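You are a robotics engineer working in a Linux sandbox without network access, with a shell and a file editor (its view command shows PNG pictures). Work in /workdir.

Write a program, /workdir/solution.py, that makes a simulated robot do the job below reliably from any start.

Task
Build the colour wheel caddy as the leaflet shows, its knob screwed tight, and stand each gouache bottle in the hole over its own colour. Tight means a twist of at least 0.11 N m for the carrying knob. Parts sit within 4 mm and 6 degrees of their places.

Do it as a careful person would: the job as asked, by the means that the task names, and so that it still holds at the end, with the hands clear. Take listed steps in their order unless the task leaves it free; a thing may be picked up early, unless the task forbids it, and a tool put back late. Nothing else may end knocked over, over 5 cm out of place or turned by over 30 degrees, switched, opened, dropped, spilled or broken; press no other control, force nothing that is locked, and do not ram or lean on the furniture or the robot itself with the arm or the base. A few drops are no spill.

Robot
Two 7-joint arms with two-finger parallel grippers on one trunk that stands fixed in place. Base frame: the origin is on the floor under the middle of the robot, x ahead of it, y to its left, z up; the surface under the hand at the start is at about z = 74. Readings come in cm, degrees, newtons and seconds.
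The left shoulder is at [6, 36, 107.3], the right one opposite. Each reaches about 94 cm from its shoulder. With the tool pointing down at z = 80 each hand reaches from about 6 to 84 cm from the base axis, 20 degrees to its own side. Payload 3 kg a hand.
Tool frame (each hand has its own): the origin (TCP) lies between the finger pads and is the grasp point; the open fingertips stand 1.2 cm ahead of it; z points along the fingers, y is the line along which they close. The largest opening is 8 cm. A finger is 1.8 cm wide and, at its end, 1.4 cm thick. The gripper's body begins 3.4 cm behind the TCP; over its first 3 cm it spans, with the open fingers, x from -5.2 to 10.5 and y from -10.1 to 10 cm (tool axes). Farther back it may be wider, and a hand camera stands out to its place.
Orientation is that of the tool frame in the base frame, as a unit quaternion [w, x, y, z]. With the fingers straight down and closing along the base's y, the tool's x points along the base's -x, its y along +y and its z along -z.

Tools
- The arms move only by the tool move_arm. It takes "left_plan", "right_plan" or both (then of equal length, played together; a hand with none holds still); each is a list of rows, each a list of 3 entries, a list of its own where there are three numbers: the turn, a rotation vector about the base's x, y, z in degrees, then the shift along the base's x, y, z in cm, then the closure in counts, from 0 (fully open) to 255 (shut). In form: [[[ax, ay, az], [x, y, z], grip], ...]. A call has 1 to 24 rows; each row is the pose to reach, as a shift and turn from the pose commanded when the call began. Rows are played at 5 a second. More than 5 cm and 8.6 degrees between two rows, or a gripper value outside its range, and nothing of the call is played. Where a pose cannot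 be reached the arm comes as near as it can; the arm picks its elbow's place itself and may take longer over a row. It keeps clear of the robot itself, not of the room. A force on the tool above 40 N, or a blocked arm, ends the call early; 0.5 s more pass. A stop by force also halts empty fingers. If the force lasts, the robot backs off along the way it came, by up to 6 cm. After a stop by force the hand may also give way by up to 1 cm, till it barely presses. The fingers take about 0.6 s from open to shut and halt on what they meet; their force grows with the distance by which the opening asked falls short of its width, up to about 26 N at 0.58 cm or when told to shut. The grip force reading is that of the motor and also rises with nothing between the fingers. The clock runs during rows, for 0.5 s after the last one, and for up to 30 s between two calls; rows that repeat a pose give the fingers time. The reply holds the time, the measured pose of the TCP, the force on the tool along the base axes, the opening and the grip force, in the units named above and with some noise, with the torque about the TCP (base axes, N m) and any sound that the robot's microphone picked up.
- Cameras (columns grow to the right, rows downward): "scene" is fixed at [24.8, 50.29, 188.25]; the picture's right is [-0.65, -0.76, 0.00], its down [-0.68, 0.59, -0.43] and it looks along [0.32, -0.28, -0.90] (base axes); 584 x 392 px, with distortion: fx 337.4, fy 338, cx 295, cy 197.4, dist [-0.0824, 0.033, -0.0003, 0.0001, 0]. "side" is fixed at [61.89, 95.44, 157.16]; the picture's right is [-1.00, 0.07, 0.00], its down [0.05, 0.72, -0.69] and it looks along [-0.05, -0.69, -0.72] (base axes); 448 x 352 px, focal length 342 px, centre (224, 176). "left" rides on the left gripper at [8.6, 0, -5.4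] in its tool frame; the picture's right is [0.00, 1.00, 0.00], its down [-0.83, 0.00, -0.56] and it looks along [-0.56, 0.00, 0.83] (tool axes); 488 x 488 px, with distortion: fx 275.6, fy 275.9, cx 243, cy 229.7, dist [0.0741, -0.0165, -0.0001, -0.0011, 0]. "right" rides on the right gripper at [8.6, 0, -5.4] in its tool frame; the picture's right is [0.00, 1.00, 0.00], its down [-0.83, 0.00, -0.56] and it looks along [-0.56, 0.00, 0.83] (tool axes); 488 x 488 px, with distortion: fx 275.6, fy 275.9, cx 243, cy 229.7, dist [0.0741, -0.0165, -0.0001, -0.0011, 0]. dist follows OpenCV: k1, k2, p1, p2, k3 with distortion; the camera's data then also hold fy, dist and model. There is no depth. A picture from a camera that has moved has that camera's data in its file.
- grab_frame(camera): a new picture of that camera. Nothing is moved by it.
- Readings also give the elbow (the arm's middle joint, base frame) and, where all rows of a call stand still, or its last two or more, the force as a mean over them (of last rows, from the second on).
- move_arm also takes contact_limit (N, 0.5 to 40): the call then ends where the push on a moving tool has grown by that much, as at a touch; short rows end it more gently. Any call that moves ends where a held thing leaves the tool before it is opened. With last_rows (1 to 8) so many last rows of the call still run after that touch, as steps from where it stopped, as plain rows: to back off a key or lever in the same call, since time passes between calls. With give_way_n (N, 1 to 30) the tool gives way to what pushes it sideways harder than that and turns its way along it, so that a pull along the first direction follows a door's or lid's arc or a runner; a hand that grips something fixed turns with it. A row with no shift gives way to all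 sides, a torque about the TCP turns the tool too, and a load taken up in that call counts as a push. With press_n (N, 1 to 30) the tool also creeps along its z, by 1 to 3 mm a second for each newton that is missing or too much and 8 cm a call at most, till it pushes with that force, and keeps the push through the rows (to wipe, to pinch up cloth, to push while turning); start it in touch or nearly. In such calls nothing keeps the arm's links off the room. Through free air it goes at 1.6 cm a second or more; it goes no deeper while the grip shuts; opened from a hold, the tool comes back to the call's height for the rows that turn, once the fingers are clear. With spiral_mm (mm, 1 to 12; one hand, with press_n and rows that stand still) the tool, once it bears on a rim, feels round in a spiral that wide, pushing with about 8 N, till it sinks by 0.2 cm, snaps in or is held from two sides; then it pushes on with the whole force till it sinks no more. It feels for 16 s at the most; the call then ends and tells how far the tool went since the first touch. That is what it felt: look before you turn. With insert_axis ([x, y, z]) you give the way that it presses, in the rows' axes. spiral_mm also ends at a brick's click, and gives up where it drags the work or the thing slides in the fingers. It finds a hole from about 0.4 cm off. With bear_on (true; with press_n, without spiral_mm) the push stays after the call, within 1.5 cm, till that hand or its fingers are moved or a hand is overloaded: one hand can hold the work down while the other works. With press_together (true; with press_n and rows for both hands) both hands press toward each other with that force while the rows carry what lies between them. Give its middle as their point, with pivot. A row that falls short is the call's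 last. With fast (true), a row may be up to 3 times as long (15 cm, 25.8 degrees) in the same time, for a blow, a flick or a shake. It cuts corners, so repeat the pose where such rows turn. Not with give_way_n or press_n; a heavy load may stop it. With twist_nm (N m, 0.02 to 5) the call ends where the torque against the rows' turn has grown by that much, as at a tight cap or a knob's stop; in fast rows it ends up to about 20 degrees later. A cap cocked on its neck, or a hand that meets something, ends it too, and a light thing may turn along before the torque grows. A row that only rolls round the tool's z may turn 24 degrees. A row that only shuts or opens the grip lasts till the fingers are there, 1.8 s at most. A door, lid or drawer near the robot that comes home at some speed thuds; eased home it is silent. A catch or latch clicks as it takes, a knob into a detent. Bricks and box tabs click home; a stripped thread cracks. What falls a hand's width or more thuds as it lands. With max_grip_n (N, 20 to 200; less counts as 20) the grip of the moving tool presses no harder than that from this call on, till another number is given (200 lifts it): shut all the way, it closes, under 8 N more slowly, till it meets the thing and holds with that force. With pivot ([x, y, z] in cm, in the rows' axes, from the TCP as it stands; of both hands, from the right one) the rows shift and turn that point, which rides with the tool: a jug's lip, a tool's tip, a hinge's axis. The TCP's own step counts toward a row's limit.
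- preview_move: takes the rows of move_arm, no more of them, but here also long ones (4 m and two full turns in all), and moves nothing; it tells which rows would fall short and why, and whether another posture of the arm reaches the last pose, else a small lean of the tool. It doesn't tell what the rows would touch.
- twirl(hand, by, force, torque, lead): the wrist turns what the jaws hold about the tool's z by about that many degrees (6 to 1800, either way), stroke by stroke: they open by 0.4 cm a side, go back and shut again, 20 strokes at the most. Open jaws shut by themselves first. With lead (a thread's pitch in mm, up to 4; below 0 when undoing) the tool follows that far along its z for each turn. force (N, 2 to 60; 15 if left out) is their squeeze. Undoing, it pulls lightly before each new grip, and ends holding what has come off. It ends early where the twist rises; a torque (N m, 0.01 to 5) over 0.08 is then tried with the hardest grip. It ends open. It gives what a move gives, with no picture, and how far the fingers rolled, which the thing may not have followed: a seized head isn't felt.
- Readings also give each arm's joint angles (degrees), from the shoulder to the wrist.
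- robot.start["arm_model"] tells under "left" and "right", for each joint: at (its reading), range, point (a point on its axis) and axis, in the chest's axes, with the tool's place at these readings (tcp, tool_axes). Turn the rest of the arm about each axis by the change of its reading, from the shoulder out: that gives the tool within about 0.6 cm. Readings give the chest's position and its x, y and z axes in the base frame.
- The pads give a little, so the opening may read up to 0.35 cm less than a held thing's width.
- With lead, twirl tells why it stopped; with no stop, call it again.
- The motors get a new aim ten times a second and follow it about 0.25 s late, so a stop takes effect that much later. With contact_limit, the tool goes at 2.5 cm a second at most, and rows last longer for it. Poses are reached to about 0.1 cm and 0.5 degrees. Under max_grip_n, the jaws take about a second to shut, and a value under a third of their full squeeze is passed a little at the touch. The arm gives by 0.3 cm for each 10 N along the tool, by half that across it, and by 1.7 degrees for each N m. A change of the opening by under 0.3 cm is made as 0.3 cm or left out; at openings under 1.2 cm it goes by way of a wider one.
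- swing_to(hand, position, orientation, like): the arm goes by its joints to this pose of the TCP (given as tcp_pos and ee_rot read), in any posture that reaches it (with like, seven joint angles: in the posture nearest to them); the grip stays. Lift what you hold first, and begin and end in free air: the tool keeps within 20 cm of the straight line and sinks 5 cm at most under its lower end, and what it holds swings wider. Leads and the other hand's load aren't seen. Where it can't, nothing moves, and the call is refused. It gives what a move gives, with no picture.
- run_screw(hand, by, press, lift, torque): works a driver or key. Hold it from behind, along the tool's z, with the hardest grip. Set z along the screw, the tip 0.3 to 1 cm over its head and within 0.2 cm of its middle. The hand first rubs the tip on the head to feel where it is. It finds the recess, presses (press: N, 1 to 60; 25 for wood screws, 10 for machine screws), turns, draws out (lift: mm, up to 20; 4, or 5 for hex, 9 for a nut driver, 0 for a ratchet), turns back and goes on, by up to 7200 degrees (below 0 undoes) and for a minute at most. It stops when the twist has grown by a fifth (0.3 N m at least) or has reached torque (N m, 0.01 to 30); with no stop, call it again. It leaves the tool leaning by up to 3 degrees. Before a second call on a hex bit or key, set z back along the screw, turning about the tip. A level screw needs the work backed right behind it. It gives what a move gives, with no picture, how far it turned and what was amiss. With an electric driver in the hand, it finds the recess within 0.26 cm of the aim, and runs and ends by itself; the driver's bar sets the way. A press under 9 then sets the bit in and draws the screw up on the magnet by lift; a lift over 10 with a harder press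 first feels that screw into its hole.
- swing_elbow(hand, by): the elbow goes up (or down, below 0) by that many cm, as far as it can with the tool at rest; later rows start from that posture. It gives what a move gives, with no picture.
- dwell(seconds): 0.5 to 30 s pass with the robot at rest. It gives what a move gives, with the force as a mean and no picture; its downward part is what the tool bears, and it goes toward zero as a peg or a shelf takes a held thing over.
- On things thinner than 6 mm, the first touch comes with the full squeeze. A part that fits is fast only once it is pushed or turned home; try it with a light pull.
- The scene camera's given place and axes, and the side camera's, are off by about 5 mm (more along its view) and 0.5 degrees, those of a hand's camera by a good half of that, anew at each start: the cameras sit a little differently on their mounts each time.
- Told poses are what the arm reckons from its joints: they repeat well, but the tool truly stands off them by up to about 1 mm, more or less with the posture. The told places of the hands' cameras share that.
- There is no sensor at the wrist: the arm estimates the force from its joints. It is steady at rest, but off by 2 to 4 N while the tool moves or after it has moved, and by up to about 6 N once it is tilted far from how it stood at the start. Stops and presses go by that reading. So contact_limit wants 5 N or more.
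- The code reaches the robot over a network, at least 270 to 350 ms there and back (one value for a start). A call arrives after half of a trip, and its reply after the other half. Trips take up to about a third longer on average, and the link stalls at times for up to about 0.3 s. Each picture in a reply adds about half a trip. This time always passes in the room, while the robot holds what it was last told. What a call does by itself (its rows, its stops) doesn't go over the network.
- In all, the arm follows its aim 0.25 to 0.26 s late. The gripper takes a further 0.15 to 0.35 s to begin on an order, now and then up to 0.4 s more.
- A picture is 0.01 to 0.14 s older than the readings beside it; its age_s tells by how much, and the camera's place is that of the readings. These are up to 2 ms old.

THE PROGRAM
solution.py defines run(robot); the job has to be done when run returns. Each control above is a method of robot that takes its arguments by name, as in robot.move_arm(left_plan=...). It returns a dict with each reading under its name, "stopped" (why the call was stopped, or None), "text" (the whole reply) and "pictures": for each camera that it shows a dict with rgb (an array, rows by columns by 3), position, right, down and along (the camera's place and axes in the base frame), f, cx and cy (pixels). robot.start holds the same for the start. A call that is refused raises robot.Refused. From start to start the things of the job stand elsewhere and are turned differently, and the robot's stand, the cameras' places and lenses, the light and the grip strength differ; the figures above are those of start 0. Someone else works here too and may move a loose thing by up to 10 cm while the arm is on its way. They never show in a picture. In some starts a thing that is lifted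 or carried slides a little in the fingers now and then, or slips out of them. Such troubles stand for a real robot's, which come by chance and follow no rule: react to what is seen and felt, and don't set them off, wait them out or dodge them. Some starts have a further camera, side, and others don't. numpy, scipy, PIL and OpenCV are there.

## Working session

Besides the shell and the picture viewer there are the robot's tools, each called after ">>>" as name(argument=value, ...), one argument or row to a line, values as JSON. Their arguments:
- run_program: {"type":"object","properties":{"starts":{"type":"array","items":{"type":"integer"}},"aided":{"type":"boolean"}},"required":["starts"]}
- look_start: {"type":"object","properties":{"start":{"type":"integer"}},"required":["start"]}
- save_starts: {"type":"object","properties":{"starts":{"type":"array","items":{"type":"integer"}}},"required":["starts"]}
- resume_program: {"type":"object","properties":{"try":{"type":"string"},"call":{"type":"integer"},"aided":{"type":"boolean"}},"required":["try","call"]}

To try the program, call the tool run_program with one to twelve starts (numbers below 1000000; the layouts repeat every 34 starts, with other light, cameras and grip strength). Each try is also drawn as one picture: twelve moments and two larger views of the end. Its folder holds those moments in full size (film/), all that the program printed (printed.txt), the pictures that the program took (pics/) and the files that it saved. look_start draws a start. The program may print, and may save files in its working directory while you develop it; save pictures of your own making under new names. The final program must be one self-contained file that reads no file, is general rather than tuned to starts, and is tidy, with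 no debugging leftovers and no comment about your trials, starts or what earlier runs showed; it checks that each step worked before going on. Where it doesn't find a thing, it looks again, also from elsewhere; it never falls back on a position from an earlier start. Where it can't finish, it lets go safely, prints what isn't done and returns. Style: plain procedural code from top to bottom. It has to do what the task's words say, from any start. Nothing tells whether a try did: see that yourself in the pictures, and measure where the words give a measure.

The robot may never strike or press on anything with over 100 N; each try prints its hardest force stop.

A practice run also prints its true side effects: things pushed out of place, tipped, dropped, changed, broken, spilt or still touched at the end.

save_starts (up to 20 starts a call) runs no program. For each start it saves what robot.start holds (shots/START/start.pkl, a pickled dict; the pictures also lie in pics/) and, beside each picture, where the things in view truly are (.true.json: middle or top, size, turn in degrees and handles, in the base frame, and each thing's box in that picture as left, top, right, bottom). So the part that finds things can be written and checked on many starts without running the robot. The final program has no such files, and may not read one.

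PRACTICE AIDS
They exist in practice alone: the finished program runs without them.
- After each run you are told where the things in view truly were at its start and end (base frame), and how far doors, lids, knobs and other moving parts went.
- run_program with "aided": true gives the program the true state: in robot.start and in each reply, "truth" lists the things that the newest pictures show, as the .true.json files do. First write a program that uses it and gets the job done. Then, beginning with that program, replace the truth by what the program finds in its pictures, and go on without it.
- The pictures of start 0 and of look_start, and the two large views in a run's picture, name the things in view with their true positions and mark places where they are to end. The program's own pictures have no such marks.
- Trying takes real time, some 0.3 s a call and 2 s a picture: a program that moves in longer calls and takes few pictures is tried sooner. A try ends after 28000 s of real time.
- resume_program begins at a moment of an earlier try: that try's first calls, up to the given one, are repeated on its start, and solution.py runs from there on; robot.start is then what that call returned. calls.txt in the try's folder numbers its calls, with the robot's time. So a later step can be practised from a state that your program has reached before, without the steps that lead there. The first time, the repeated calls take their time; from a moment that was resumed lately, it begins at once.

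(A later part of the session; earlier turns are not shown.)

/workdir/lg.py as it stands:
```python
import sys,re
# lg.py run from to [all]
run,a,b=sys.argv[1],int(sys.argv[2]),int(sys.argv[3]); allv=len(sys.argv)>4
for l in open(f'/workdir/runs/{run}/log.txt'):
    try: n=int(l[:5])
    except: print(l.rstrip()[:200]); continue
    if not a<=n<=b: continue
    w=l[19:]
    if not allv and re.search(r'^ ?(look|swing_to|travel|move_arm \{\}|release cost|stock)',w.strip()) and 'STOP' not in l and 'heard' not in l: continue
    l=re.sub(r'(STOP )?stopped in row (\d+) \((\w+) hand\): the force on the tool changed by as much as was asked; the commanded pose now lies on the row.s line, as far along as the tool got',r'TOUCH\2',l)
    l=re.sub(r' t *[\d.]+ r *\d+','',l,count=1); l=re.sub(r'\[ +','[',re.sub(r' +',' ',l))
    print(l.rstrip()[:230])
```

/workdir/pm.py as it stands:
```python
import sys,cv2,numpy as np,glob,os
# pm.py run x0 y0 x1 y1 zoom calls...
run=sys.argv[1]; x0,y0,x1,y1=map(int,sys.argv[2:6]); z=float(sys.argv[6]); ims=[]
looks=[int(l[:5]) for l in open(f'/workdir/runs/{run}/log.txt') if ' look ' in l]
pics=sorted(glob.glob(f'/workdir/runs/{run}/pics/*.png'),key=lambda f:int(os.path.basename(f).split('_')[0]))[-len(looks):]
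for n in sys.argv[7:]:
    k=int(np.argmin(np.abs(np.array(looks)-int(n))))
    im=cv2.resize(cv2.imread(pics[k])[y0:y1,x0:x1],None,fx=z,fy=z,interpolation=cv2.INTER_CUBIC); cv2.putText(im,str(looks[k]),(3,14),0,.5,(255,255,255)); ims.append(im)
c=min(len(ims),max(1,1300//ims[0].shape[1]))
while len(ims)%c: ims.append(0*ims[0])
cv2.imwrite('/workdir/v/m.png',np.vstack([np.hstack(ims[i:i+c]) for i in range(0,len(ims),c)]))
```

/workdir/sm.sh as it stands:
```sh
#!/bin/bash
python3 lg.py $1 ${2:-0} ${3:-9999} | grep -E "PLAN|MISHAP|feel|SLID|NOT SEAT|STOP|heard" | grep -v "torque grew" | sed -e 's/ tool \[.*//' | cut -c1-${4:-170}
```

>>> run_program(
  starts=[0,16,19,28,11,33,20,26],
  aided=true,
)

```text
start 0: the program ran to its end; ended at 1566 s after 833 calls; force stops 0; side effects: none; picture: runs/023_start0/film.png
truly, at the start (base frame, cm): colour wheel base middle [62.1, 21.9, 79.4], turned 18.0 degrees; spacer pillar middle [35.8, 54.8, 76.8], turned 166.0 degrees; spacer pillar middle [41.1, 44.3, 76.8], turned -67.0 degrees; spacer pillar middle [32.6, 33.7, 76.8], turned 30.0 degrees; spacer pillar middle [44.1, 26.7, 74.8], turned 98.0 degrees; guide plate middle [66.3, 54.3, 75.7], turned -150.0 degrees; red gouache bottle middle [81.2, -5.7, 79.6], turned 145.0 degrees; orange gouache bottle middle [62.2, 5.6, 79.6], turned 154.0 degrees; yellow gouache bottle middle [65.2, -10.9, 79.6], turned 89.0 degrees; green gouache bottle middle [85.8, -18.5, 79.6], turned -27.0 degrees; teal gouache bottle middle [68.0, -28.1, 75.6], turned -175.0 degrees; blue gouache bottle middle [70.9, -0.8, 79.6], turned 101.0 degrees; purple gouache bottle middle [79.4, -11.9, 79.6], turned -36.0 degrees; pink gouache bottle middle [79.8,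 -26.4, 76.1], turned 15.0 degrees; carrying knob middle [59.3, -13.4, 76.2], turned 175.0 degrees; painted t-shirt middle [76.1, -34.2, 76.9], its own corners (two of the hem, then the upper outer ends) [[74.7, -26.2, 74.2], [76.3, -33.4, 74.1], [66.9, -40.1, 74.1], [83.1, -27.8, 74.1]], the middle of its top edge [74.7, -42.8, 74.5], 21% lying open
truly, at the end (base frame, cm): colour wheel base middle [62.1, 21.9, 79.4], turned 18.0 degrees; spacer pillar middle [59.1, 23.4, 78.8], turned -86.0 degrees; spacer pillar middle [60.6, 18.8, 78.8], turned -179.0 degrees; spacer pillar middle [65.1, 20.3, 78.8], turned 13.0 degrees; spacer pillar middle [63.7, 24.9, 78.8], turned 85.0 degrees; guide plate middle [62.1, 21.8, 81.9], turned -162.0 degrees; red gouache bottle middle [60.1, 28.3, 80.9], turned 47.0 degrees; orange gouache bottle middle [56.0, 24.9, 80.9], turned 156.0 degrees; yellow gouache bottle middle [55.7, 19.8, 80.9], turned 136.0 degrees; green gouache bottle middle [59.0, 15.8, 80.9], turned 36.0 degrees; teal gouache bottle middle [64.2, 15.3, 80.9], turned -135.0 degrees; blue gouache bottle middle [68.1, 18.7, 80.9], turned 103.0 degrees; purple gouache bottle middle [68.5, 23.9, 80.9], turned -149.0 degrees; pink gouache bottle middle [65.2, 27.9, 80.9], turned 149.0 degrees; carrying knob middle [62.1, 21.8, 86.2], turned 73.0 degrees
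The caddy is built and filled.
built 14 calls 833 real 2024

start 16: the program ran to its end; ended at 1198 s after 676 calls; force stops 0; side effects: none; picture: runs/023_start16/film.png
truly, at the start (base frame, cm): colour wheel base middle [77.1, -2.7, 78.2], turned -174.0 degrees; spacer pillar middle [62.6, 42.4, 75.8], turned -173.0 degrees; spacer pillar middle [64.2, 21.6, 76.4], turned 72.0 degrees; spacer pillar middle [56.5, 28.1, 75.8], turned 129.0 degrees; spacer pillar middle [57.1, 13.4, 76.4], turned 85.0 degrees; guide plate middle [77.6, 27.8, 74.8], turned -100.0 degrees; red gouache bottle middle [85.9, -24.5, 78.4], turned -156.0 degrees; orange gouache bottle middle [69.8, -19.4, 78.4], turned -63.0 degrees; yellow gouache bottle middle [80.2, -39.7, 77.9], turned 110.0 degrees; green gouache bottle middle [85.1, -29.8, 78.4], turned 65.0 degrees; teal gouache bottle middle [75.6, -25.7, 78.4], turned -119.0 degrees; blue gouache bottle middle [76.2, -19.6, 78.4], turned 24.0 degrees; purple gouache bottle middle [68.6, -32.6, 78.4], turned 83.0 degrees; pink gouache bottle middle [69.6, -26.6, 78.4], turned 134.0 degrees; carrying knob middle [56.9, -26.9, 75.3], turned -105.0 degrees; caddy project board middle [71.9, 1.3, 74.0], turned -92.0 degrees
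truly, at the end (base frame, cm): colour wheel base middle [77.6, -2.7, 78.2], turned -171.0 degrees; spacer pillar middle [75.0, -0.8, 77.7], turned 152.0 degrees; spacer pillar middle [80.1, -4.5, 77.7], turned 130.0 degrees; spacer pillar middle [75.7, -5.2, 77.7], turned -7.0 degrees; spacer pillar middle [79.4, -0.1, 77.7], turned 178.0 degrees; guide plate middle [77.6, -2.7, 80.5], turned -81.0 degrees; red gouache bottle middle [78.6, -8.9, 79.6], turned -127.0 degrees; orange gouache bottle middle [82.7, -6.4, 79.6], turned -9.0 degrees; yellow gouache bottle middle [83.8, -1.8, 79.6], turned 149.0 degrees; green gouache bottle middle [81.3, 2.5, 79.6], turned 15.0 degrees; teal gouache bottle middle [76.6, 3.6, 79.6], turned -79.0 degrees; blue gouache bottle middle [72.5, 1.1, 79.6], turned 48.0 degrees; purple gouache bottle middle [71.3, -3.6, 79.6], turned 91.0 degrees; pink gouache bottle middle [73.8, -7.8, 79.6], turned -97.0 degrees; carrying knob middle [77.6, -2.7, 84.6], turned 108.0 degrees
The caddy is built and filled.
built 14 calls 676 real 1577

start 19: the program ran to its end; ended at 1419 s after 790 calls; force stops 0; side effects: none; picture: runs/023_start19/film.png
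truly, at the start (base frame, cm): colour wheel base middle [65.8, 22.5, 78.6], turned 92.0 degrees; spacer pillar middle [44.4, 45.1, 76.0], turned 55.0 degrees; spacer pillar middle [51.4, 33.8, 76.6], turned -26.0 degrees; spacer pillar middle [49.5, 42.6, 76.6], turned 119.0 degrees; spacer pillar middle [60.9, 1.0, 76.6], turned -24.0 degrees; guide plate middle [68.2, 51.5, 74.9], turned 20.0 degrees; red gouache bottle middle [92.5, -19.6, 74.8], turned 93.0 degrees; orange gouache bottle middle [80.8, 15.2, 78.8], turned -43.0 degrees; yellow gouache bottle middle [91.7, -10.9, 74.8], turned 92.0 degrees; green gouache bottle middle [79.8, -31.8, 75.3], turned -85.0 degrees; teal gouache bottle middle [69.0, -7.4, 78.8], turned 113.0 degrees; blue gouache bottle middle [79.5, 2.7, 78.8], turned 5.0 degrees; purple gouache bottle middle [78.6, -6.9, 78.8], turned -89.0 degrees; pink gouache bottle middle [65.3, -20.6, 78.8], turned -23.0 degrees; carrying knob middle [44.0, -7.5, 74.8], turned -16.0 degrees; caddy project board middle [67.5, 14.9, 74.1], turned -87.0 degrees
truly, at the end (base frame, cm): colour wheel base middle [65.9, 22.5, 78.6], turned 94.0 degrees; spacer pillar middle [63.7, 19.9, 78.0], turned -130.0 degrees; spacer pillar middle [68.4, 20.3, 78.0], turned -42.0 degrees; spacer pillar middle [68.1, 25.0, 78.0], turned 148.0 degrees; spacer pillar middle [63.3, 24.6, 78.0], turned -15.0 degrees; guide plate middle [65.9, 22.4, 81.0], turned 4.0 degrees; red gouache bottle middle [59.1, 22.0, 80.1], turned 48.0 degrees; orange gouache bottle middle [61.5, 17.3, 80.1], turned 65.0 degrees; yellow gouache bottle middle [91.7, -10.9, 74.8], turned 92.0 degrees; green gouache bottle middle [71.0, 18.0, 80.1], turned 46.0 degrees; teal gouache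 bottle middle [69.1, -7.4, 78.8], turned 115.0 degrees; blue gouache bottle middle [79.6, 2.7, 78.8], turned 5.0 degrees; purple gouache bottle middle [44.0, 0.0, 78.2], turned -59.0 degrees; pink gouache bottle middle [65.3, -20.6, 78.8], turned -23.0 degrees; carrying knob middle [65.9, 22.5, 85.4], turned -76.0 degrees
Not done: yellow, pink, purple, blue, teal
built 9 calls 790 real 1706

start 28: the program ran to its end; ended at 1093 s after 597 calls; force stops 0; side effects: none; picture: runs/023_start28/film.png
truly, at the start (base frame, cm): colour wheel base middle [65.4, -4.9, 79.1], turned -95.0 degrees; spacer pillar middle [49.7, 37.0, 76.6], turned -99.0 degrees; spacer pillar middle [61.5, 36.6, 76.6], turned -32.0 degrees; spacer pillar middle [48.2, 18.6, 76.6], turned -155.0 degrees; spacer pillar middle [44.9, -17.2, 76.6], turned -29.0 degrees; guide plate middle [76.6, 25.0, 75.5], turned -6.0 degrees; red gouache bottle middle [64.9, -37.4, 79.3], turned 26.0 degrees; orange gouache bottle middle [69.4, -24.2, 79.3], turned -165.0 degrees; yellow gouache bottle middle [72.5, -35.2, 79.3], turned 62.0 degrees; green gouache bottle middle [61.7, -50.3, 75.4], turned -5.0 degrees; teal gouache bottle middle [61.2, -18.5, 79.3], turned 30.0 degrees; blue gouache bottle middle [82.2, -10.1, 79.3], turned 148.0 degrees; purple gouache bottle middle [80.9, -34.4, 79.3], turned -128.0 degrees; pink gouache bottle middle [64.9, -50.6, 76.1], turned 178.0 degrees; carrying knob middle [50.9, -28.9, 76.0], turned -79.0 degrees; painted t-shirt middle [68.1, -59.2, 76.7], its own corners (two of the hem, then the upper outer ends) [[68.5, -51.2, 73.9], [68.5, -58.7, 73.9], [58.0, -63.2, 73.9], [76.4, -54.3, 73.9]], the middle of its top edge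 [65.3, -67.3, 74.3], 20% lying open
truly, at the end (base frame, cm): colour wheel base middle [65.9, -5.1, 79.1], turned -93.0 degrees; spacer pillar middle [63.7, -2.6, 78.5], turned 53.0 degrees; spacer pillar middle [68.1, -7.6, 78.5], turned -105.0 degrees; spacer pillar middle [63.4, -7.3, 78.5], turned 117.0 degrees; spacer pillar middle [68.4, -2.9, 78.5], turned -87.0 degrees; guide plate middle [65.9, -5.1, 81.5], turned -3.0 degrees; red gouache bottle middle [72.6, -5.5, 80.6], turned 158.0 degrees; orange gouache bottle middle [70.8, -0.7, 80.6], turned -123.0 degrees; yellow gouache bottle middle [66.3, 1.6, 80.6], turned 149.0 degrees; green gouache bottle middle [61.6, -50.3, 75.4], turned -6.0 degrees; teal gouache bottle middle [61.3, -18.6, 79.3], turned 30.0 degrees; blue gouache bottle middle [82.3, -10.1, 79.3], turned 148.0 degrees; purple gouache bottle middle [81.0, -34.4, 79.3], turned -128.0 degrees; pink gouache bottle middle [64.9, -49.6, 75.4], turned 170.0 degrees; carrying knob middle [65.9, -5.1, 85.8], turned -33.0 degrees
Not done: green, pink, purple, blue, teal
built 9 calls 597 real 1340

start 11: the program ran to its end; ended at 1382 s after 759 calls; force stops 0; side effects: none; picture: runs/023_start11/film.png
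truly, at the start (base frame, cm): colour wheel base middle [64.3, 1.8, 79.4], turned -180.0 degrees; spacer pillar middle [40.5, 38.0, 76.8], turned 36.0 degrees; spacer pillar middle [47.3, 17.2, 76.8], turned 137.0 degrees; spacer pillar middle [55.9, 40.9, 74.8], turned 10.0 degrees; spacer pillar middle [44.7, 1.7, 76.8], turned 4.0 degrees; guide plate middle [70.3, 32.1, 75.7], turned 176.0 degrees; red gouache bottle middle [71.7, -47.4, 76.3], turned -9.0 degrees; orange gouache bottle middle [78.3, 9.1, 79.6], turned 69.0 degrees; yellow gouache bottle middle [63.5, -28.4, 79.6], turned -86.0 degrees; green gouache bottle middle [76.9, -40.6, 79.6], turned -95.0 degrees; teal gouache bottle middle [71.7, -35.7, 79.6], turned -127.0 degrees; blue gouache bottle middle [76.8, -22.3, 79.6], turned 124.0 degrees; purple gouache bottle middle [85.6, -32.6, 79.6], turned -149.0 degrees; pink gouache bottle middle [76.0, -27.7, 79.6], turned -8.0 degrees; carrying knob middle [47.9, -21.4, 75.6], turned 93.0 degrees; caddy project board middle [66.6, -1.7, 74.9], turned -86.0 degrees
truly, at the end (base frame, cm): colour wheel base middle [64.4, 1.8, 79.4], turned -179.0 degrees; spacer pillar middle [66.8, 4.2, 78.8], turned 57.0 degrees; spacer pillar middle [66.8, -0.6, 78.8], turned 103.0 degrees; spacer pillar middle [62.0, 4.1, 78.8], turned -32.0 degrees; spacer pillar middle [62.1, -0.7, 78.8], turned -66.0 degrees; guide plate middle [64.4, 1.7, 81.9], turned -179.0 degrees; red gouache bottle middle [64.5, -5.1, 80.9], turned -103.0 degrees; orange gouache bottle middle [69.3, -3.0, 80.9], turned 100.0 degrees; yellow gouache bottle middle [71.2, 1.8, 80.9], turned 35.0 degrees; green gouache bottle middle [69.2, 6.6, 80.9], turned -48.0 degrees; teal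 gouache bottle middle [64.3, 8.6, 80.9], turned -6.0 degrees; blue gouache bottle middle [59.5, 6.5, 80.9], turned -116.0 degrees; purple gouache bottle middle [57.6, 1.6, 80.9], turned -143.0 degrees; pink gouache bottle middle [59.7, -3.2, 80.9], turned 7.0 degrees; carrying knob middle [64.4, 1.8, 86.2], turned -162.0 degrees
The caddy is built and filled.
built 14 calls 759 real 1825

start 33: the program ran to its end; ended at 662 s after 369 calls; force stops 0; side effects: none; picture: runs/023_start33/film.png
truly, at the start (base frame, cm): colour wheel base middle [79.6, 9.8, 79.6], turned 94.0 degrees; spacer pillar middle [57.0, 43.9, 77.2], turned 35.0 degrees; spacer pillar middle [56.1, 29.7, 77.2], turned 0.0 degrees; spacer pillar middle [57.2, 24.2, 77.2], turned -115.0 degrees; spacer pillar middle [49.9, -5.1, 77.2], turned 165.0 degrees; guide plate middle [77.9, 39.9, 76.1], turned 36.0 degrees; red gouache bottle middle [92.8, -27.6, 76.0], turned -94.0 degrees; orange gouache bottle middle [77.4, -10.4, 79.8], turned -175.0 degrees; yellow gouache bottle middle [68.6, -27.1, 79.8], turned -137.0 degrees; green gouache bottle middle [79.8, -22.5, 79.8], turned 15.0 degrees; teal gouache bottle middle [73.4, -20.8, 79.8], turned -50.0 degrees; blue gouache bottle middle [71.5, -12.7, 79.8], turned 22.0 degrees; purple gouache bottle middle [86.2, -20.2, 79.8], turned -40.0 degrees; pink gouache bottle middle [76.7, -33.2, 79.8], turned 123.0 degrees; carrying knob middle [62.1, -17.3, 76.6], turned 44.0 degrees; caddy project board middle [73.0, 3.3, 75.4], turned -92.0 degrees
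truly, at the end (base frame, cm): colour wheel base middle [79.6, 9.8, 79.6], turned 94.0 degrees; spacer pillar middle [81.7, 12.2, 79.0], turned -42.0 degrees; spacer pillar middle [77.2, 11.9, 79.0], turned -5.0 degrees; spacer pillar middle [77.3, 11.9, 84.2], turned -102.0 degrees; spacer pillar middle [77.5, 7.4, 79.0], turned 88.0 degrees; guide plate middle [77.9, 39.9, 76.1], turned 36.0 degrees; red gouache bottle middle [92.8, -27.6, 76.0], turned -94.0 degrees; orange gouache bottle middle [77.4, -10.4, 79.8], turned -175.0 degrees; yellow gouache bottle middle [68.6, -27.1, 79.8], turned -137.0 degrees; green gouache bottle middle [79.8, -22.5, 79.8], turned 15.0 degrees; teal gouache bottle middle [73.4, -20.8, 79.8], turned -50.0 degrees; blue gouache bottle middle [71.5, -12.7, 79.8], turned 22.0 degrees; purple gouache bottle middle [86.2, -20.2, 79.8], turned -40.0 degrees; pink gouache bottle middle [76.7, -33.2, 79.8], turned 123.0 degrees; carrying knob middle [62.5, -17.6, 76.6], turned -14.0 degrees
Not done: pillar 2, pillar 4, plate, knob, green, yellow, orange, red, pink, purple, blue, teal, the knob's tightening
built 2 calls 369 real 665

start 20: the program ran to its end; ended at 710 s after 402 calls; force stops 1, the hardest at 40 N; side effects: none; picture: runs/023_start20/film.png
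truly, at the start (base frame, cm): colour wheel base middle [70.3, 18.3, 78.8], turned -84.0 degrees; spacer pillar middle [55.2, 55.5, 76.4], turned -106.0 degrees; spacer pillar middle [51.4, 45.6, 76.4], turned 69.0 degrees; spacer pillar middle [56.1, 37.4, 77.0], turned 96.0 degrees; spacer pillar middle [55.1, 5.0, 74.5], turned -79.0 degrees; guide plate middle [74.6, 54.6, 75.4], turned 42.0 degrees; red gouache bottle middle [79.3, -5.2, 79.0], turned -27.0 degrees; orange gouache bottle middle [84.9, 24.3, 79.0], turned 18.0 degrees; yellow gouache bottle middle [71.3, -13.5, 79.0], turned -111.0 degrees; green gouache bottle middle [89.8, -18.7, 78.5], turned -43.0 degrees; teal gouache bottle middle [69.5, 0.5, 79.0], turned -84.0 degrees; blue gouache bottle middle [81.0, 0.9, 79.0], turned -153.0 degrees; purple gouache bottle middle [80.4, -20.1, 78.5], turned -50.0 degrees; pink gouache bottle middle [88.7, -5.5, 79.0], turned -150.0 degrees; carrying knob middle [68.3, -6.0, 75.9], turned 164.0 degrees; caddy project board middle [72.2, 18.5, 74.7], turned -84.0 degrees
truly, at the end (base frame, cm): colour wheel base middle [70.3, 18.3, 78.8], turned -84.0 degrees; spacer pillar middle [72.8, 16.3, 78.3], turned -159.0 degrees; spacer pillar middle [68.3, 15.8, 78.3], turned -20.0 degrees; spacer pillar middle [67.8, 20.3, 78.3], turned -113.0 degrees; spacer pillar middle [44.1, -2.0, 74.5], turned 90.0 degrees; guide plate middle [74.6, 54.6, 75.4], turned 42.0 degrees; red gouache bottle middle [79.3, -5.2, 79.0], turned -27.0 degrees; orange gouache bottle middle [84.9, 24.3, 79.0], turned 18.0 degrees; yellow gouache bottle middle [71.3, -13.5, 79.0], turned -111.0 degrees; green gouache bottle middle [89.8, -18.7, 78.5], turned -43.0 degrees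; teal gouache bottle middle [69.5, 0.5, 79.0], turned -84.0 degrees; blue gouache bottle middle [81.0, 0.9, 79.0], turned -153.0 degrees; purple gouache bottle middle [80.4, -20.1, 78.5], turned -50.0 degrees; pink gouache bottle middle [88.7, -5.5, 79.0], turned -150.0 degrees; carrying knob middle [68.0, -6.2, 75.9], turned -175.0 degrees
Not done: pillar 1, plate, knob, green, yellow, orange, red, pink, purple, blue, teal, the knob's tightening
built 3 calls 402 real 736

start 26: the program ran to its end; ended at 1068 s after 613 calls; force stops 0; side effects: none; picture: runs/023_start26/film.png
truly, at the start (base frame, cm): colour wheel base middle [65.1, 16.3, 79.7], turned 90.0 degrees; spacer pillar middle [53.3, 45.2, 77.8], turned 85.0 degrees; spacer pillar middle [56.6, 40.9, 77.8], turned -89.0 degrees; spacer pillar middle [48.8, 38.1, 77.3], turned 92.0 degrees; spacer pillar middle [42.1, 12.1, 77.3], turned 14.0 degrees; guide plate middle [73.4, 43.3, 76.2], turned -141.0 degrees; red gouache bottle middle [92.3, -22.6, 76.1], turned 91.0 degrees; orange gouache bottle middle [79.7, 27.3, 79.9], turned 177.0 degrees; yellow gouache bottle middle [65.6, -22.0, 79.9], turned 26.0 degrees; green gouache bottle middle [90.4, -8.4, 76.1], turned -89.0 degrees; teal gouache bottle middle [68.5, -9.7, 79.9], turned -160.0 degrees; blue gouache bottle middle [80.6, 9.5, 79.9], turned 62.0 degrees; purple gouache bottle middle [73.7, -9.2, 79.9], turned 65.0 degrees; pink gouache bottle middle [75.6, -22.8, 79.9], turned 33.0 degrees; carrying knob middle [53.0, -11.0, 76.5], turned -121.0 degrees; caddy project board middle [69.0, 14.0, 75.5], turned -89.0 degrees
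truly, at the end (base frame, cm): colour wheel base middle [65.3, 16.2, 79.7], turned 95.0 degrees; spacer pillar middle [67.7, 14.1, 79.1], turned 35.0 degrees; spacer pillar middle [62.9, 18.3, 79.1], turned -94.0 degrees; spacer pillar middle [67.4, 18.7, 79.1], turned 122.0 degrees; spacer pillar middle [63.3, 13.7, 79.1], turned -47.0 degrees; guide plate middle [65.3, 16.2, 82.0], turned -175.0 degrees; red gouache bottle middle [58.9, 15.7, 81.1], turned 80.0 degrees; orange gouache bottle middle [61.2, 11.3, 81.1], turned -132.0 degrees; yellow gouache bottle middle [65.9, 9.8, 81.1], turned -154.0 degrees; green gouache bottle middle [90.4, -8.4, 76.1], turned -89.0 degrees; teal gouache bottle middle [68.5, -9.7, 79.9], turned -160.0 degrees; blue gouache bottle middle [80.7, 9.5, 79.9], turned 62.0 degrees; purple gouache bottle middle [73.5, -9.7, 79.9], turned 95.0 degrees; pink gouache bottle middle [75.6, -22.8, 79.9], turned 33.0 degrees; carrying knob middle [65.3, 16.2, 86.1], turned -50.0 degrees
Not done: green, pink, purple, blue, teal
built 9 calls 613 real 1359
```

```bash
cd /workdir; for r in runs/023_*; do echo $r; grep -E "MISHAP|NOT SEATED|passed its limit" $r/log.txt | cut -c1-5,19-140; done
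```

```text
runs/023_start0
 650  MISHAP the left hand did not get where it should (stopped in row 2 (left hand): the held thing left the tool; the command
runs/023_start11
 259  MISHAP the plate is not where it was at call 259
runs/023_start16
runs/023_start19
 280  MISHAP the knob is not where it was at call 280
 696  MISHAP the fingers met something by the bottle (stopped in row 3 (right hand): the arm was blocked; the commanded pose is
 722  MISHAP the fingers met something by the bottle (stopped in row 4 (right hand): the arm was blocked (forearm on something 
 747  MISHAP the fingers met something by the bottle (stopped in row 4 (right hand): the arm was blocked (forearm on something 
 772  MISHAP the fingers met something by the bottle (stopped in row 4 (right hand): the arm was blocked (forearm on something 
runs/023_start20
 117  move_arm {'contact_limit': 9} r [46.06, 0.12, 75.04] F [-0.8, -1.7, 2.1] w 3.4 STOP stopped in row 3 (right hand): the fo
 344  MISHAP there is no way to bring the pillar to its place at call 344
 359  MISHAP there is no way to bring the pillar to its place at call 359
 373  MISHAP there is no way to bring the pillar to its place at call 373
 387  MISHAP there is no way to bring the pillar to its place at call 387
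 401  MISHAP there is no way to bring the pillar to its place at call 401
runs/023_start26
 233  MISHAP the grip on the plate missed at call 233
 591  MISHAP the right hand did not get where it should (None) at call 591
 592  MISHAP the right hand did not get where it should (None) at call 592
 599  MISHAP the right hand did not get where it should (None) at call 599
 600  MISHAP the right hand did not get where it should (None) at call 600
 607  MISHAP the right hand did not get where it should (None) at call 607
 608  MISHAP the right hand did not get where it should (None) at call 608
runs/023_start28
 226  MISHAP the left arm's swing was stopped (stopped (left hand): the held thing left the tool; the commanded pose is now the
 254  MISHAP the left hand did not get where it should (stopped in row 2 (left hand): the held thing left the tool; the command
 257  MISHAP the plate has slipped out of the fingers at call 257
 526  MISHAP the fingers met something by the bottle (stopped in row 3 (right hand): the force on the tool changed by as much a
 549  MISHAP the fingers met something by the bottle (stopped in row 3 (right hand): the force on the tool changed by as much a
 572  MISHAP the fingers met something by the bottle (stopped in row 3 (right hand): the force on the tool changed by as much a
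 595  MISHAP the fingers met something by the bottle (stopped in row 3 (right hand): the force on the tool changed by as much a
runs/023_start33
  92  MISHAP the left hand did not get where it should (stopped in row 2 (left hand): the held thing left the tool; the command
 184  MISHAP the pillar has shifted too far in the fingers at call 184
 229  MISHAP the pillar has shifted too far in the fingers at call 229
 274  MISHAP the pillar has shifted too far in the fingers at call 274
 319  MISHAP the pillar has shifted too far in the fingers at call 319
 364  MISHAP the pillar has shifted too far in the fingers at call 364
```

```bash
cd /workdir; ./sm.sh 023_start33 0 235 190; python3 lg.py 023_start33 176 186 | cut -c1-200 | tail -8; echo; ./sm.sh 023_start20 0 345 190; python3 lg.py 023_start20 110 120 all| cut -c1-220 | grep -v look
```

```text
 76 PLAN pillar None [56.03 29.68 77.1 ] tilt 0 left ((4.5, -20, 0, 1.8), (330)) cost 1.6 pillar 4 [77.31 11.82 76.38] 0.0
 92 move_arm {} l [77.42, 11.92, 85.47] F [1.5, 2.8, 0.5] w 0.0 STOP stopped in row 2 (left hand): the held thing left the tool; the commanded pose is now the measured one
 92 MISHAP the left hand did not get where it should (stopped in row 2 (left hand): the held thing left the tool; the commanded pose is now the measured one) at call 92
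 108 PLAN pillar None [49.86 -5.2 77.13] tilt 0 left ((4.5, 30, 0, 1.8), (315)) cost 1.4 pillar 1 [77.5 7.38 76.31] 0.0
 131 feel [0. 0. 0.] at [0.05 0.01 -0.11]
 137 PLAN pillar None [56.96 43.83 77.08] tilt 0 left ((4.5, -20, 0, 1.8), (345)) cost 2.2 pillar 3 [81.68 12.19 76.34] 0.0
 161 feel [0. 0. 0.] at [-0. 0.02 -0.1 ]
 167 PLAN pillar None [57.13 24.16 77.07] tilt 0 left ((4.5, -20, 0, 1.8), (330)) cost 2.4 pillar 4 [77.18 11.87 76.34] 0.0
 184 MISHAP the pillar has shifted too far in the fingers at call 184
 213 PLAN pillar None [57.02 24.2 77. ] tilt 0 left ((4.5, -20, 0, 1.8), (330)) cost 2.4 pillar 4 [77.2 11.87 76.33] 0.0
 229 MISHAP the pillar has shifted too far in the fingers at call 229
 180 hold pillar 0.03 [-0.03 -0. 0.02] turn [-0.06 -0. 0.02] score 0.77/0.64 w 0.00 TRUE[spacer e[0.04 0.02 -0.12] tilt 0.0/0]
 184 hold pillar 0.09 [0.03 -0.03 -0.01] turn [0.07 1.06 -0.03] score 0.72/0.64 w 0.01 TRUE[spacer e[-0.03 0.02 -0.03] tilt 0.2/1]
 184 base [0.01 -0.01 0. ] 0.03 score 0.92 207 TRUE[colour e[-0.02 -0.03 -0.07] tilt 0.0/0]
 184 MISHAP the pillar has shifted too far in the fingers at call 184
 184 CHECKPOINT ['pillar 3']

 84 PLAN pillar None [55.14 5.04 74.43] tilt 90 right ((2.8, -90, (0.5410605771025666), 2.0), (0)) cost 14.0 None [43.39 0. 74.43] 90.0
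 109 PLAN pillar None [46.15 0.01 74.43] tilt 90 right ((2.8, -90, (0.5410605771025666), 2.0), (0)) cost 18.0 None [39.39 0. 74.43] 90.0
 117 move_arm {'contact_limit': 9} r [46.06, 0.12, 75.04] F [-0.8, -1.7, 2.1] w 3.4 STOP stopped in row 3 (right hand): the force on the tool passed its limit at 40 N (the readings are from 
 136 PLAN pillar None [42.07 0.01 74.43] tilt 90 right ((2.8, -90, (0.5410605771025666), 2.0), (0)) cost 22.0 None [43.39 0. 74.43] 90.0
 163 PLAN pillar None [46.09 0.06 74.43] tilt 90 right ((2.8, -90, (0.5410605771025666), 2.0), (0)) cost 26.0 None [39.39 0. 74.43] 90.0
 190 PLAN pillar None [42.1 0.02 74.43] tilt 90 right ((2.8, -90, (0.5410605771025666), 2.0), (0)) cost 30.0 None [43.39 0. 74.43] 90.0
 217 PLAN pillar None [46.12 0.12 74.43] tilt 90 right ((2.8, -90, (0.5410605771025666), 2.0), (0)) cost 34.0 None [41.39 -2. 74.43] 90.0
 244 PLAN pillar None [55.23 55.59 76.4 ] tilt 0 left ((4.5, 20, 0, 1.8), (15)) cost 1.6 pillar 4 [72.86 16.35 75.64] 0.0
 269 feel [0. 0. 0.] at [0.02 0.02 0.61]
 274 feel [-0.02 -0.06 0. ] at [-0.04 0. -0.04]
 280 PLAN pillar None [51.44 45.55 76.25] tilt 0 left ((4.5, 30, 0, 1.8), (345)) cost 1.5 pillar 3 [68.38 15.89 75.61] 0.0
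 304 feel [0. 0. 0.] at [0.04 0.01 0.61]
 308 feel [-0.04 -0.04 0. ] at [-0.04 -0. -0.04]
 314 PLAN pillar None [56.11 37.39 77. ] tilt 0 left ((4.5, -30, 0, 1.8), (180)) cost 1.3 pillar 2 [67.9 20.34 75.63] 0.0
 338 feel [0. 0. 0.] at [0.01 -0.01 -0.08]
 344 MISHAP there is no way to bring the pillar to its place at call 344
 110 move_arm {} r [46.01, -0.03, 82.02] F [1.45, -1.62, -0.77] w 7.96
 110 travel right [46.15 0.01 83.47] level 13.5 detour 0 room 2.5 q [42. 15. -0. 130. 0. 35. 42.]
 111 move_arm {} r [46.01, -0.06, 88.43] F [-0.1, -0.8, -1.0] w 7.96
 112 swing_to {'hand': 'right'} r [46.11, -0.04, 88.28] F [0.3, -0.8, 1.4] w 7.96
 113 move_arm {} r [46.12, 0.08, 83.51] F [-1.1, -2.4, 1.8] w 7.96
 114 follow pillar None [46.24 -0.03 74.25] moved [0.09 -0.04 -0.19] tilt 89.8 score 0.75 TRUE[spacer e[0.14 -0.03 -0.25] tilt 89.8/90]
 115 move_arm {} r [46.29, -0.11, 77.5] F [-0.1, -2.3, 2.6] w 3.4
 116 follow pillar None [46.11 0.01 74.53] moved [-0.12 0.04 0.09] tilt 90.0 score 0.71 TRUE[spacer e[0.01 0.01 0.03] tilt 90.0/90]
 117 move_arm {'contact_limit': 9} r [46.06, 0.12, 75.04] F [-0.8, -1.7, 2.1] w 3.4 STOP stopped in row 3 (right hand): the force on the tool passed its limit at 40 N (the readings are from after the stop); the commanded
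 118 at grip [0.01 -0. 0.08] 0.71 TRUE[spacer e[0.02 0.01 0.02] tilt 90.0/90] tcp err [-0.05 0.11 0.07]
 119 move_arm {} r [46.07, 0.12, 75.04] F [-0.83, -1.66, 2.25] w 1.29 {'stops so far': '1, the hardest at 40 N'}
```

```bash
cd /workdir; grep -E "^ *(69[0-6]|72[12]) " runs/023_start19/log.txt | grep -E "PLAN|travel|STOP" | cut -c1-5,19-420; grep PLAN runs/023_start19/log.txt | tail -5 | cut -c1-5,19-200; echo; grep -E "^ *(58[4-9]|59[0-3]) " runs/023_start26/log.txt | grep -vE "look|CHECK" | cut -c1-5,19-420;  echo; python3 lg.py 023_start28 518 526 | cut -c1-200; python3 lg.py 023_start26 225 233 | cut -c1-200 | tail -7;  python3 lg.py 023_start11 254 259 | cut -c1-200 | tail -5; python3 lg.py 023_start19 275 280 | cut -c1-200 | tail -5
```

```text
 695  move_arm {'contact_limit': 9} r [88.03, -10.97, 76.91] F [-0.8, -0.7, -0.1] w 5.15 STOP stopped in row 3 (right hand): the arm was blocked; the commanded pose is now the measured one {'the right forearm leant on something, up to 15 N': '', 'stops so far': 1}
 721  move_arm {'contact_limit': 9} r [88.64, -11.0, 77.18] F [-2.4, -0.9, 0.1] w 5.15 STOP stopped in row 4 (right hand): the arm was blocked (forearm on something outside); the commanded pose is now the measured one {'the right forearm leant on something, up to 48 N': '', 'hardest press of base, trunk or arm so far': '47 N', 'stops so far': 2}
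 662  PLAN bottle purple [78.65 -7.03 78.75] tilt 0 right ((9.0, 0, 0, 1.8), (60)) cost 4.6 None [44.    0.   73.15] 0.0
 688  PLAN bottle yellow [ 91.55 -10.94  74.73] tilt 90 right ((1.3, 120, 0.5, 2.0), (180)) cost 12.5 None [ 35.01 -10.    74.73] 90.0
 714  PLAN bottle yellow [ 91.63 -10.92  74.73] tilt 90 right ((1.3, 120, 0.5, 2.0), (180)) cost 13.0 None [ 35.01 -10.    74.73] 90.0
 739  PLAN bottle yellow [ 91.64 -10.9   74.73] tilt 90 right ((1.3, 120, 0.5, 2.0), (180)) cost 13.0 None [ 35.01 -10.    74.73] 90.0
 764  PLAN bottle yellow [ 91.63 -10.92  74.73] tilt 90 right ((1.3, 120, 0.5, 2.0), (180)) cost 13.0 None [ 35.01 -10.    74.73] 90.0

 584  hold bottle SLID 0.20 [-0.08  0.04  0.16] turn [-0.16 -0.2   0.  ] score 0.46/0.58 w -0.13 TRUE[purple e[0.1  0.06 1.88] tilt 0.1/0]
 584  release cost 0.03
 584  travel right [46.02 -0.06 88.18] level 13.5 detour 0 room 2.5 q [ 42.   6.  -0. 128.  -0.  46. -43.]
 585  move_arm {} r [73.85, -9.12, 96.74] F [1.5, 0.7, -1.4] w 2.19  
 586  swing_to {'hand': 'right'} r [45.99, -0.03, 96.66] F [1.5, -0.6, 0.3] w 2.19  
 587  move_arm {} r [46.11, -0.03, 88.2] F [0.7, -1.0, 1.1] w 2.19  
 588  hold bottle  0.03 [ 0.   -0.01  0.02] turn [ 0.06 -0.18 -0.  ] score 0.43/0.46 w -0.13 TRUE[purple e[0.03 0.19 1.72] tilt 0.1/0]
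 589  move_arm {} r [46.05, -0.1, 85.12] F [0.6, 2.5, 0.3] w 2.19  
 590  hold bottle  0.07 [ 0.01 -0.01  0.04] turn [-0.05 -0.47  0.  ] score 0.38/0.46 w -0.13 TRUE[purple e[0.05 0.27 1.63] tilt 0.1/0]
 591  move_arm {} r [46.12, 0.13, 84.82] F [-2.7, -1.0, 22.7] w 2.19  
 591  MISHAP the right hand did not get where it should (None) at call 591
 591  release cost 0.03
 591  travel right [73.86 -9.18 88.78] level 13.5 detour 0 room 2.5 q [ 22.  38.  -0.  78.  -0.  64. -43.]
 592  move_arm {} r [45.94, -0.05, 95.65] F [-0.3, 1.6, -1.6] w 2.19  
 592  MISHAP the right hand did not get where it should (None) at call 592
 592  release cost 0.03
 592  travel right [73.86 -9.18 88.78] level 13.5 detour 0 room 2.5 q [ 22.  38.  -0.  78.  -0.  64. -43.]
 593  move_arm {} r [45.95, -0.1, 96.72] F [0.0, 0.2, -2.8] w 2.19  

 519 follow bottle green [61.77 -50.33 75.34] moved [0.07 -0.06 -0.25] tilt 89.3 score 0.65 TRUE[green e[0.07 -0.03 -0.06] tilt 89.3/90]
 519 PLAN bottle green [61.77 -50.33 75.33] tilt 90 right ((2.6, -90, 0.1, 2.0), (0)) cost 20.7 None [39.06 0. 75.33] 90.0
 522 follow bottle green [61.9 -50.3 75.42] moved [0.13 0.03 0.09] tilt 90.8 score 0.60 TRUE[green e[0.2 0. 0.02] tilt 90.8/90]
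 522 follow bottle pink [64.93 -50.32 76.27] moved [-0.04 0.14 -0.01] tilt 83.0 score 0.76 TRUE[pink e[0.03 0.28 0.17] tilt 83.0/81]
 524 follow bottle green [61.81 -50.25 75.54] moved [-0.1 0.05 0.21] tilt 91.4 score 0.61 TRUE[green e[0.11 0.05 0.14] tilt 91.4/90]
 525 move_arm {'contact_limit': 9} r [62.15, -48.0, 78.16] F [0.2, 0.4, -0.3] w 5.17 TOUCH3
 526 MISHAP the fingers met something by the bottle (TOUCH3) at call 526
 526 CHECKPOINT ['yellow']
 226 follow plate None [73.36 43.3 75.78] moved [0.04 0.04 0. ] tilt 0.1 score 0.98 TRUE[guide e[-0.04 0. 0.05] tilt 0.1/0]
 226 follow bottle orange [79.74 27.07 79.87] moved [0.1 -0.15 -0.05] tilt 0.0 score 0.74 TRUE[orange e[0.04 -0.13 -0.03] tilt 0.0/0]
 228 follow plate None [73.36 43.3 75.78] moved [-0. -0. -0.] tilt 0.1 score 0.57 TRUE[guide e[4.76 6.4 0.05] tilt 0.1/0]
 229 move_arm {'contact_limit': 9} l [73.34, 43.35, 76.99] F [0.1, -1.9, 1.0] w 4.59
 230 at grip [-0. -0. -0.] 0.42 TRUE[guide e[4.76 6.4 0.05] tilt 0.1/0] tcp err [-0.02 0.05 0.03]
 233 MISHAP the grip on the plate missed at call 233
 233 CHECKPOINT ['pillar 4']
 256 CHECKPOINT ['pillar 1']
 256 PLAN plate None [70.24 32.01 75.22] tilt 0 left ((1.25, 0, 0, 1.6), (270)) cost 0.9 plate [64.3 1.7 81.43] 0.0
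 259 follow plate None [70.11 32.12 75.33] moved [-0.14 0.11 0.11] tilt 0.1 score 0.11 TRUE[guide e[5.31 6.72 0.13] tilt 0.1/0]
 259 MISHAP the plate is not where it was at call 259
 259 CHECKPOINT ['pillar 1']
 278 follow knob None [42.04 -10.11 76.35] moved [0.07 -0.09 0.04] tilt 0.0 score 0.58 TRUE[carrying e[-0.06 -0.01 -0.05] tilt 0.0/0]
 279 move_arm {} l [42.07, -10.09, 81.77] F [-1.2, 0.2, -0.4] w 5.2 {'heard': 'thud'}
 280 follow knob None [42.05 -10.11 76.35] moved [0. 0. 0.] tilt 0.0 score 0.29 TRUE[carrying e[6.85 4.99 1.55] tilt 0.0/80]
 280 MISHAP the knob is not where it was at call 280
 280 CHECKPOINT ['plate']
```

```bash
cd /workdir; python3 lg.py 023_start26 568 584 all | grep -v look | cut -c1-200 | tail -16; grep -h SLID runs/023_*/log.txt | cut -c1-5,24-170; python3 pm.py 023_start26 100 130 400 460 1.05 579 581 584 588
```

```text
 574 swing_to {'hand': 'right'} r [73.77, -9.15, 92.72] F [1.0, 1.0, 0.1] w 7.99
 575 follow bottle purple [73.89 -9.09 79.76] moved [0.11 0.15 -0.12] tilt 0.0 score 0.67 TRUE[purple e[0.09 0.11 -0.14] tilt 0.0/0]
 575 follow bottle teal [68.56 -9.62 79.74] moved [0.07 0.03 -0.14] tilt 0.0 score 0.66 TRUE[teal e[0.06 0.08 -0.16] tilt 0.0/0]
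 575 follow bottle pink [75.65 -22.63 80.11] moved [0.1 0.24 0.14] tilt 0.0 score 0.68 TRUE[pink e[0.05 0.17 0.21] tilt 0.0/0]
 575 follow bottle blue [80.73 9.63 79.85] moved [0.1 0.2 -0.15] tilt 0.0 score 0.69 TRUE[blue e[0.13 0.13 -0.05] tilt 0.0/0]
 575 follow bottle green [90.42 -8.37 76.17] moved [-0.07 -0.02 0.11] tilt 90.1 score 0.70 TRUE[green e[0.02 0.03 0.07] tilt 90.1/90]
 576 move_arm {} r [73.91, -9.13, 86.77] F [0.3, 0.2, 0.2] w 4.21
 577 follow bottle purple [73.87 -9.11 79.8 ] moved [-0.01 -0.02 0.04] tilt 0.0 score 0.63 TRUE[purple e[0.07 0.09 -0.1 ] tilt 0.0/0]
 578 move_arm {'contact_limit': 9} r [73.87, -9.14, 83.51] F [0.8, 1.1, 2.1] w 4.21
 579 at grip [-0.01 -0.01 0.08] 0.62 TRUE[purple e[0.06 0.08 -0.01] tilt 0.0/0] tcp err [-0. -0.03 -0.06]
 580 move_arm {} r [73.88, -9.13, 83.55] F [0.9, 1.08, 2.52] w 2.32
 582 move_arm {} r [73.88, -9.1, 85.55] F [-0.3, -0.3, -1.5] w 2.19
 583 move_arm {} r [73.85, -9.11, 89.5] F [1.8, -0.1, -1.3] w 2.19
 584 hold bottle SLID 0.20 [-0.08 0.04 0.16] turn [-0.16 -0.2 0. ] score 0.46/0.58 w -0.13 TRUE[purple e[0.1 0.06 1.88] tilt 0.1/0]
 584 release cost 0.03
 584 travel right [46.02 -0.06 88.18] level 13.5 detour 0 room 2.5 q [42. 6. -0. 128. -0. 46. -43.]
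 290  knob SLID 0.28 [ 0.19 -0.02  0.17] turn [-0.05 -0.4  -0.12] score 0.53/0.14 w 0.00 TRUE[carrying e[-0.1   0.06  0.12] tilt 78.4/80]
 484  bottle SLID 0.30 [-0.1   0.01 -0.09] turn [-0.11 -1.82 -0.06] score 0.63/0.63 w 0.00 TRUE[red e[-0.02 -0.   -0.11] tilt 0.1/0]
 491  bottle SLID 0.28 [ 0.12 -0.01  0.06] turn [0.04 1.58 0.02] score 0.67/0.63 w 0.00 TRUE[red e[ 0.02  0.15 -0.07] tilt 0.5/1]
 693  bottle SLID 0.18 [ 0.01  0.03 -0.09] turn [0.01 0.92 0.23] score 0.65/0.35 w 0.00 TRUE[pink e[ 0.05 -0.02 -0.13] tilt 90.0/88]
 482  bottle SLID 0.21 [-0.1   0.05  0.13] turn [0.18 0.53 0.03] score 0.64/0.67 w 0.00 TRUE[green e[-0.03 -0.01  0.  ] tilt 0.2/0]
 559  bottle SLID 0.19 [ 0.14 -0.02  0.1 ] turn [-0.03 -0.33  0.05] score 0.53/0.44 w 0.00 TRUE[red e[ 0.24 -0.1   0.16] tilt 89.7/92]
 643  bottle SLID 0.20 [-0.15  0.01  0.09] turn [-0.16  0.38 -0.06] score 0.67/0.68 w 0.00 TRUE[teal e[ 0.09 -0.09  0.16] tilt 0.1/0]
 258  knob SLID 0.46 [ 0.42 -0.01 -0.16] turn [-0.06  0.25 -0.14] score 0.47/0.43 w 0.00 TRUE[carrying e[0.04 0.15 0.12] tilt 79.9/80]
 319  knob SLID 0.22 [0.11 0.02 0.05] turn [-0.06 -1.71 -0.25] score 0.41/0.10 w 0.00 TRUE[carrying e[-0.12 -0.12  0.11] tilt 78.4/80]
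 643  bottle SLID 0.25 [-0.14 -0.01  0.17] turn [0.04 0.71 0.02] score 0.76/0.53 w 0.00 TRUE[green e[-0.13  0.07 -0.08] tilt 0.4/0]
 329  knob SLID 0.22 [-0.1  -0.01  0.04] turn [-0.22  1.87  0.  ] score 0.71/0.66 w 0.00 TRUE[carrying e[-0.04  0.   -0.02] tilt 0.3/1]
 496  bottle SLID 0.56 [-0.14 -0.    0.24] turn [-0.14 -3.44  0.22] score 0.59/0.64 w 0.00 TRUE[red e[-0.    0.08  0.15] tilt 90.3/94]
 584  bottle SLID 0.20 [-0.08  0.04  0.16] turn [-0.16 -0.2   0.  ] score 0.46/0.58 w -0.13 TRUE[purple e[0.1  0.06 1.88] tilt 0.1/0]
 596  bottle SLID 0.24 [ 0.06  0.02 -0.11] turn [-0.42 -1.68  0.  ] score 0.41/0.46 w -0.13 TRUE[purple e[0.21 0.31 1.69] tilt 0.2/2]
 598  bottle SLID 0.21 [ 0.07 -0.01 -0.05] turn [-0.31 -1.41 -0.  ] score 0.42/0.41 w -0.13 TRUE[purple e[0.12 0.29 1.75] tilt 0.6/3]
 288  plate SLID 0.37 [0.01 0.01 0.31] turn [-0.3   0.16  0.51] score 0.85/0.90 w -0.04 TRUE[guide e[ 0.03 -0.06  0.45] tilt 0.4/0]
 435  bottle SLID 0.18 [-0.11 -0.01  0.11] turn [0.03 0.26 0.  ] score 0.73/0.67 w 0.00 TRUE[orange e[ 0.04 -0.02  0.  ] tilt 0.4/0]
 462  bottle SLID 0.21 [-0.12  0.    0.1 ] turn [ 0.11  0.69 -0.02] score 0.65/0.66 w 0.00 TRUE[red e[ 0.07 -0.04  0.06] tilt 0.5/0]
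 497  bottle SLID 0.22 [-0.16  0.01  0.14] turn [-0.32 -0.01 -0.11] score 0.72/0.72 w 0.00 TRUE[yellow e[0.09 0.04 0.03] tilt 0.3/0]
```

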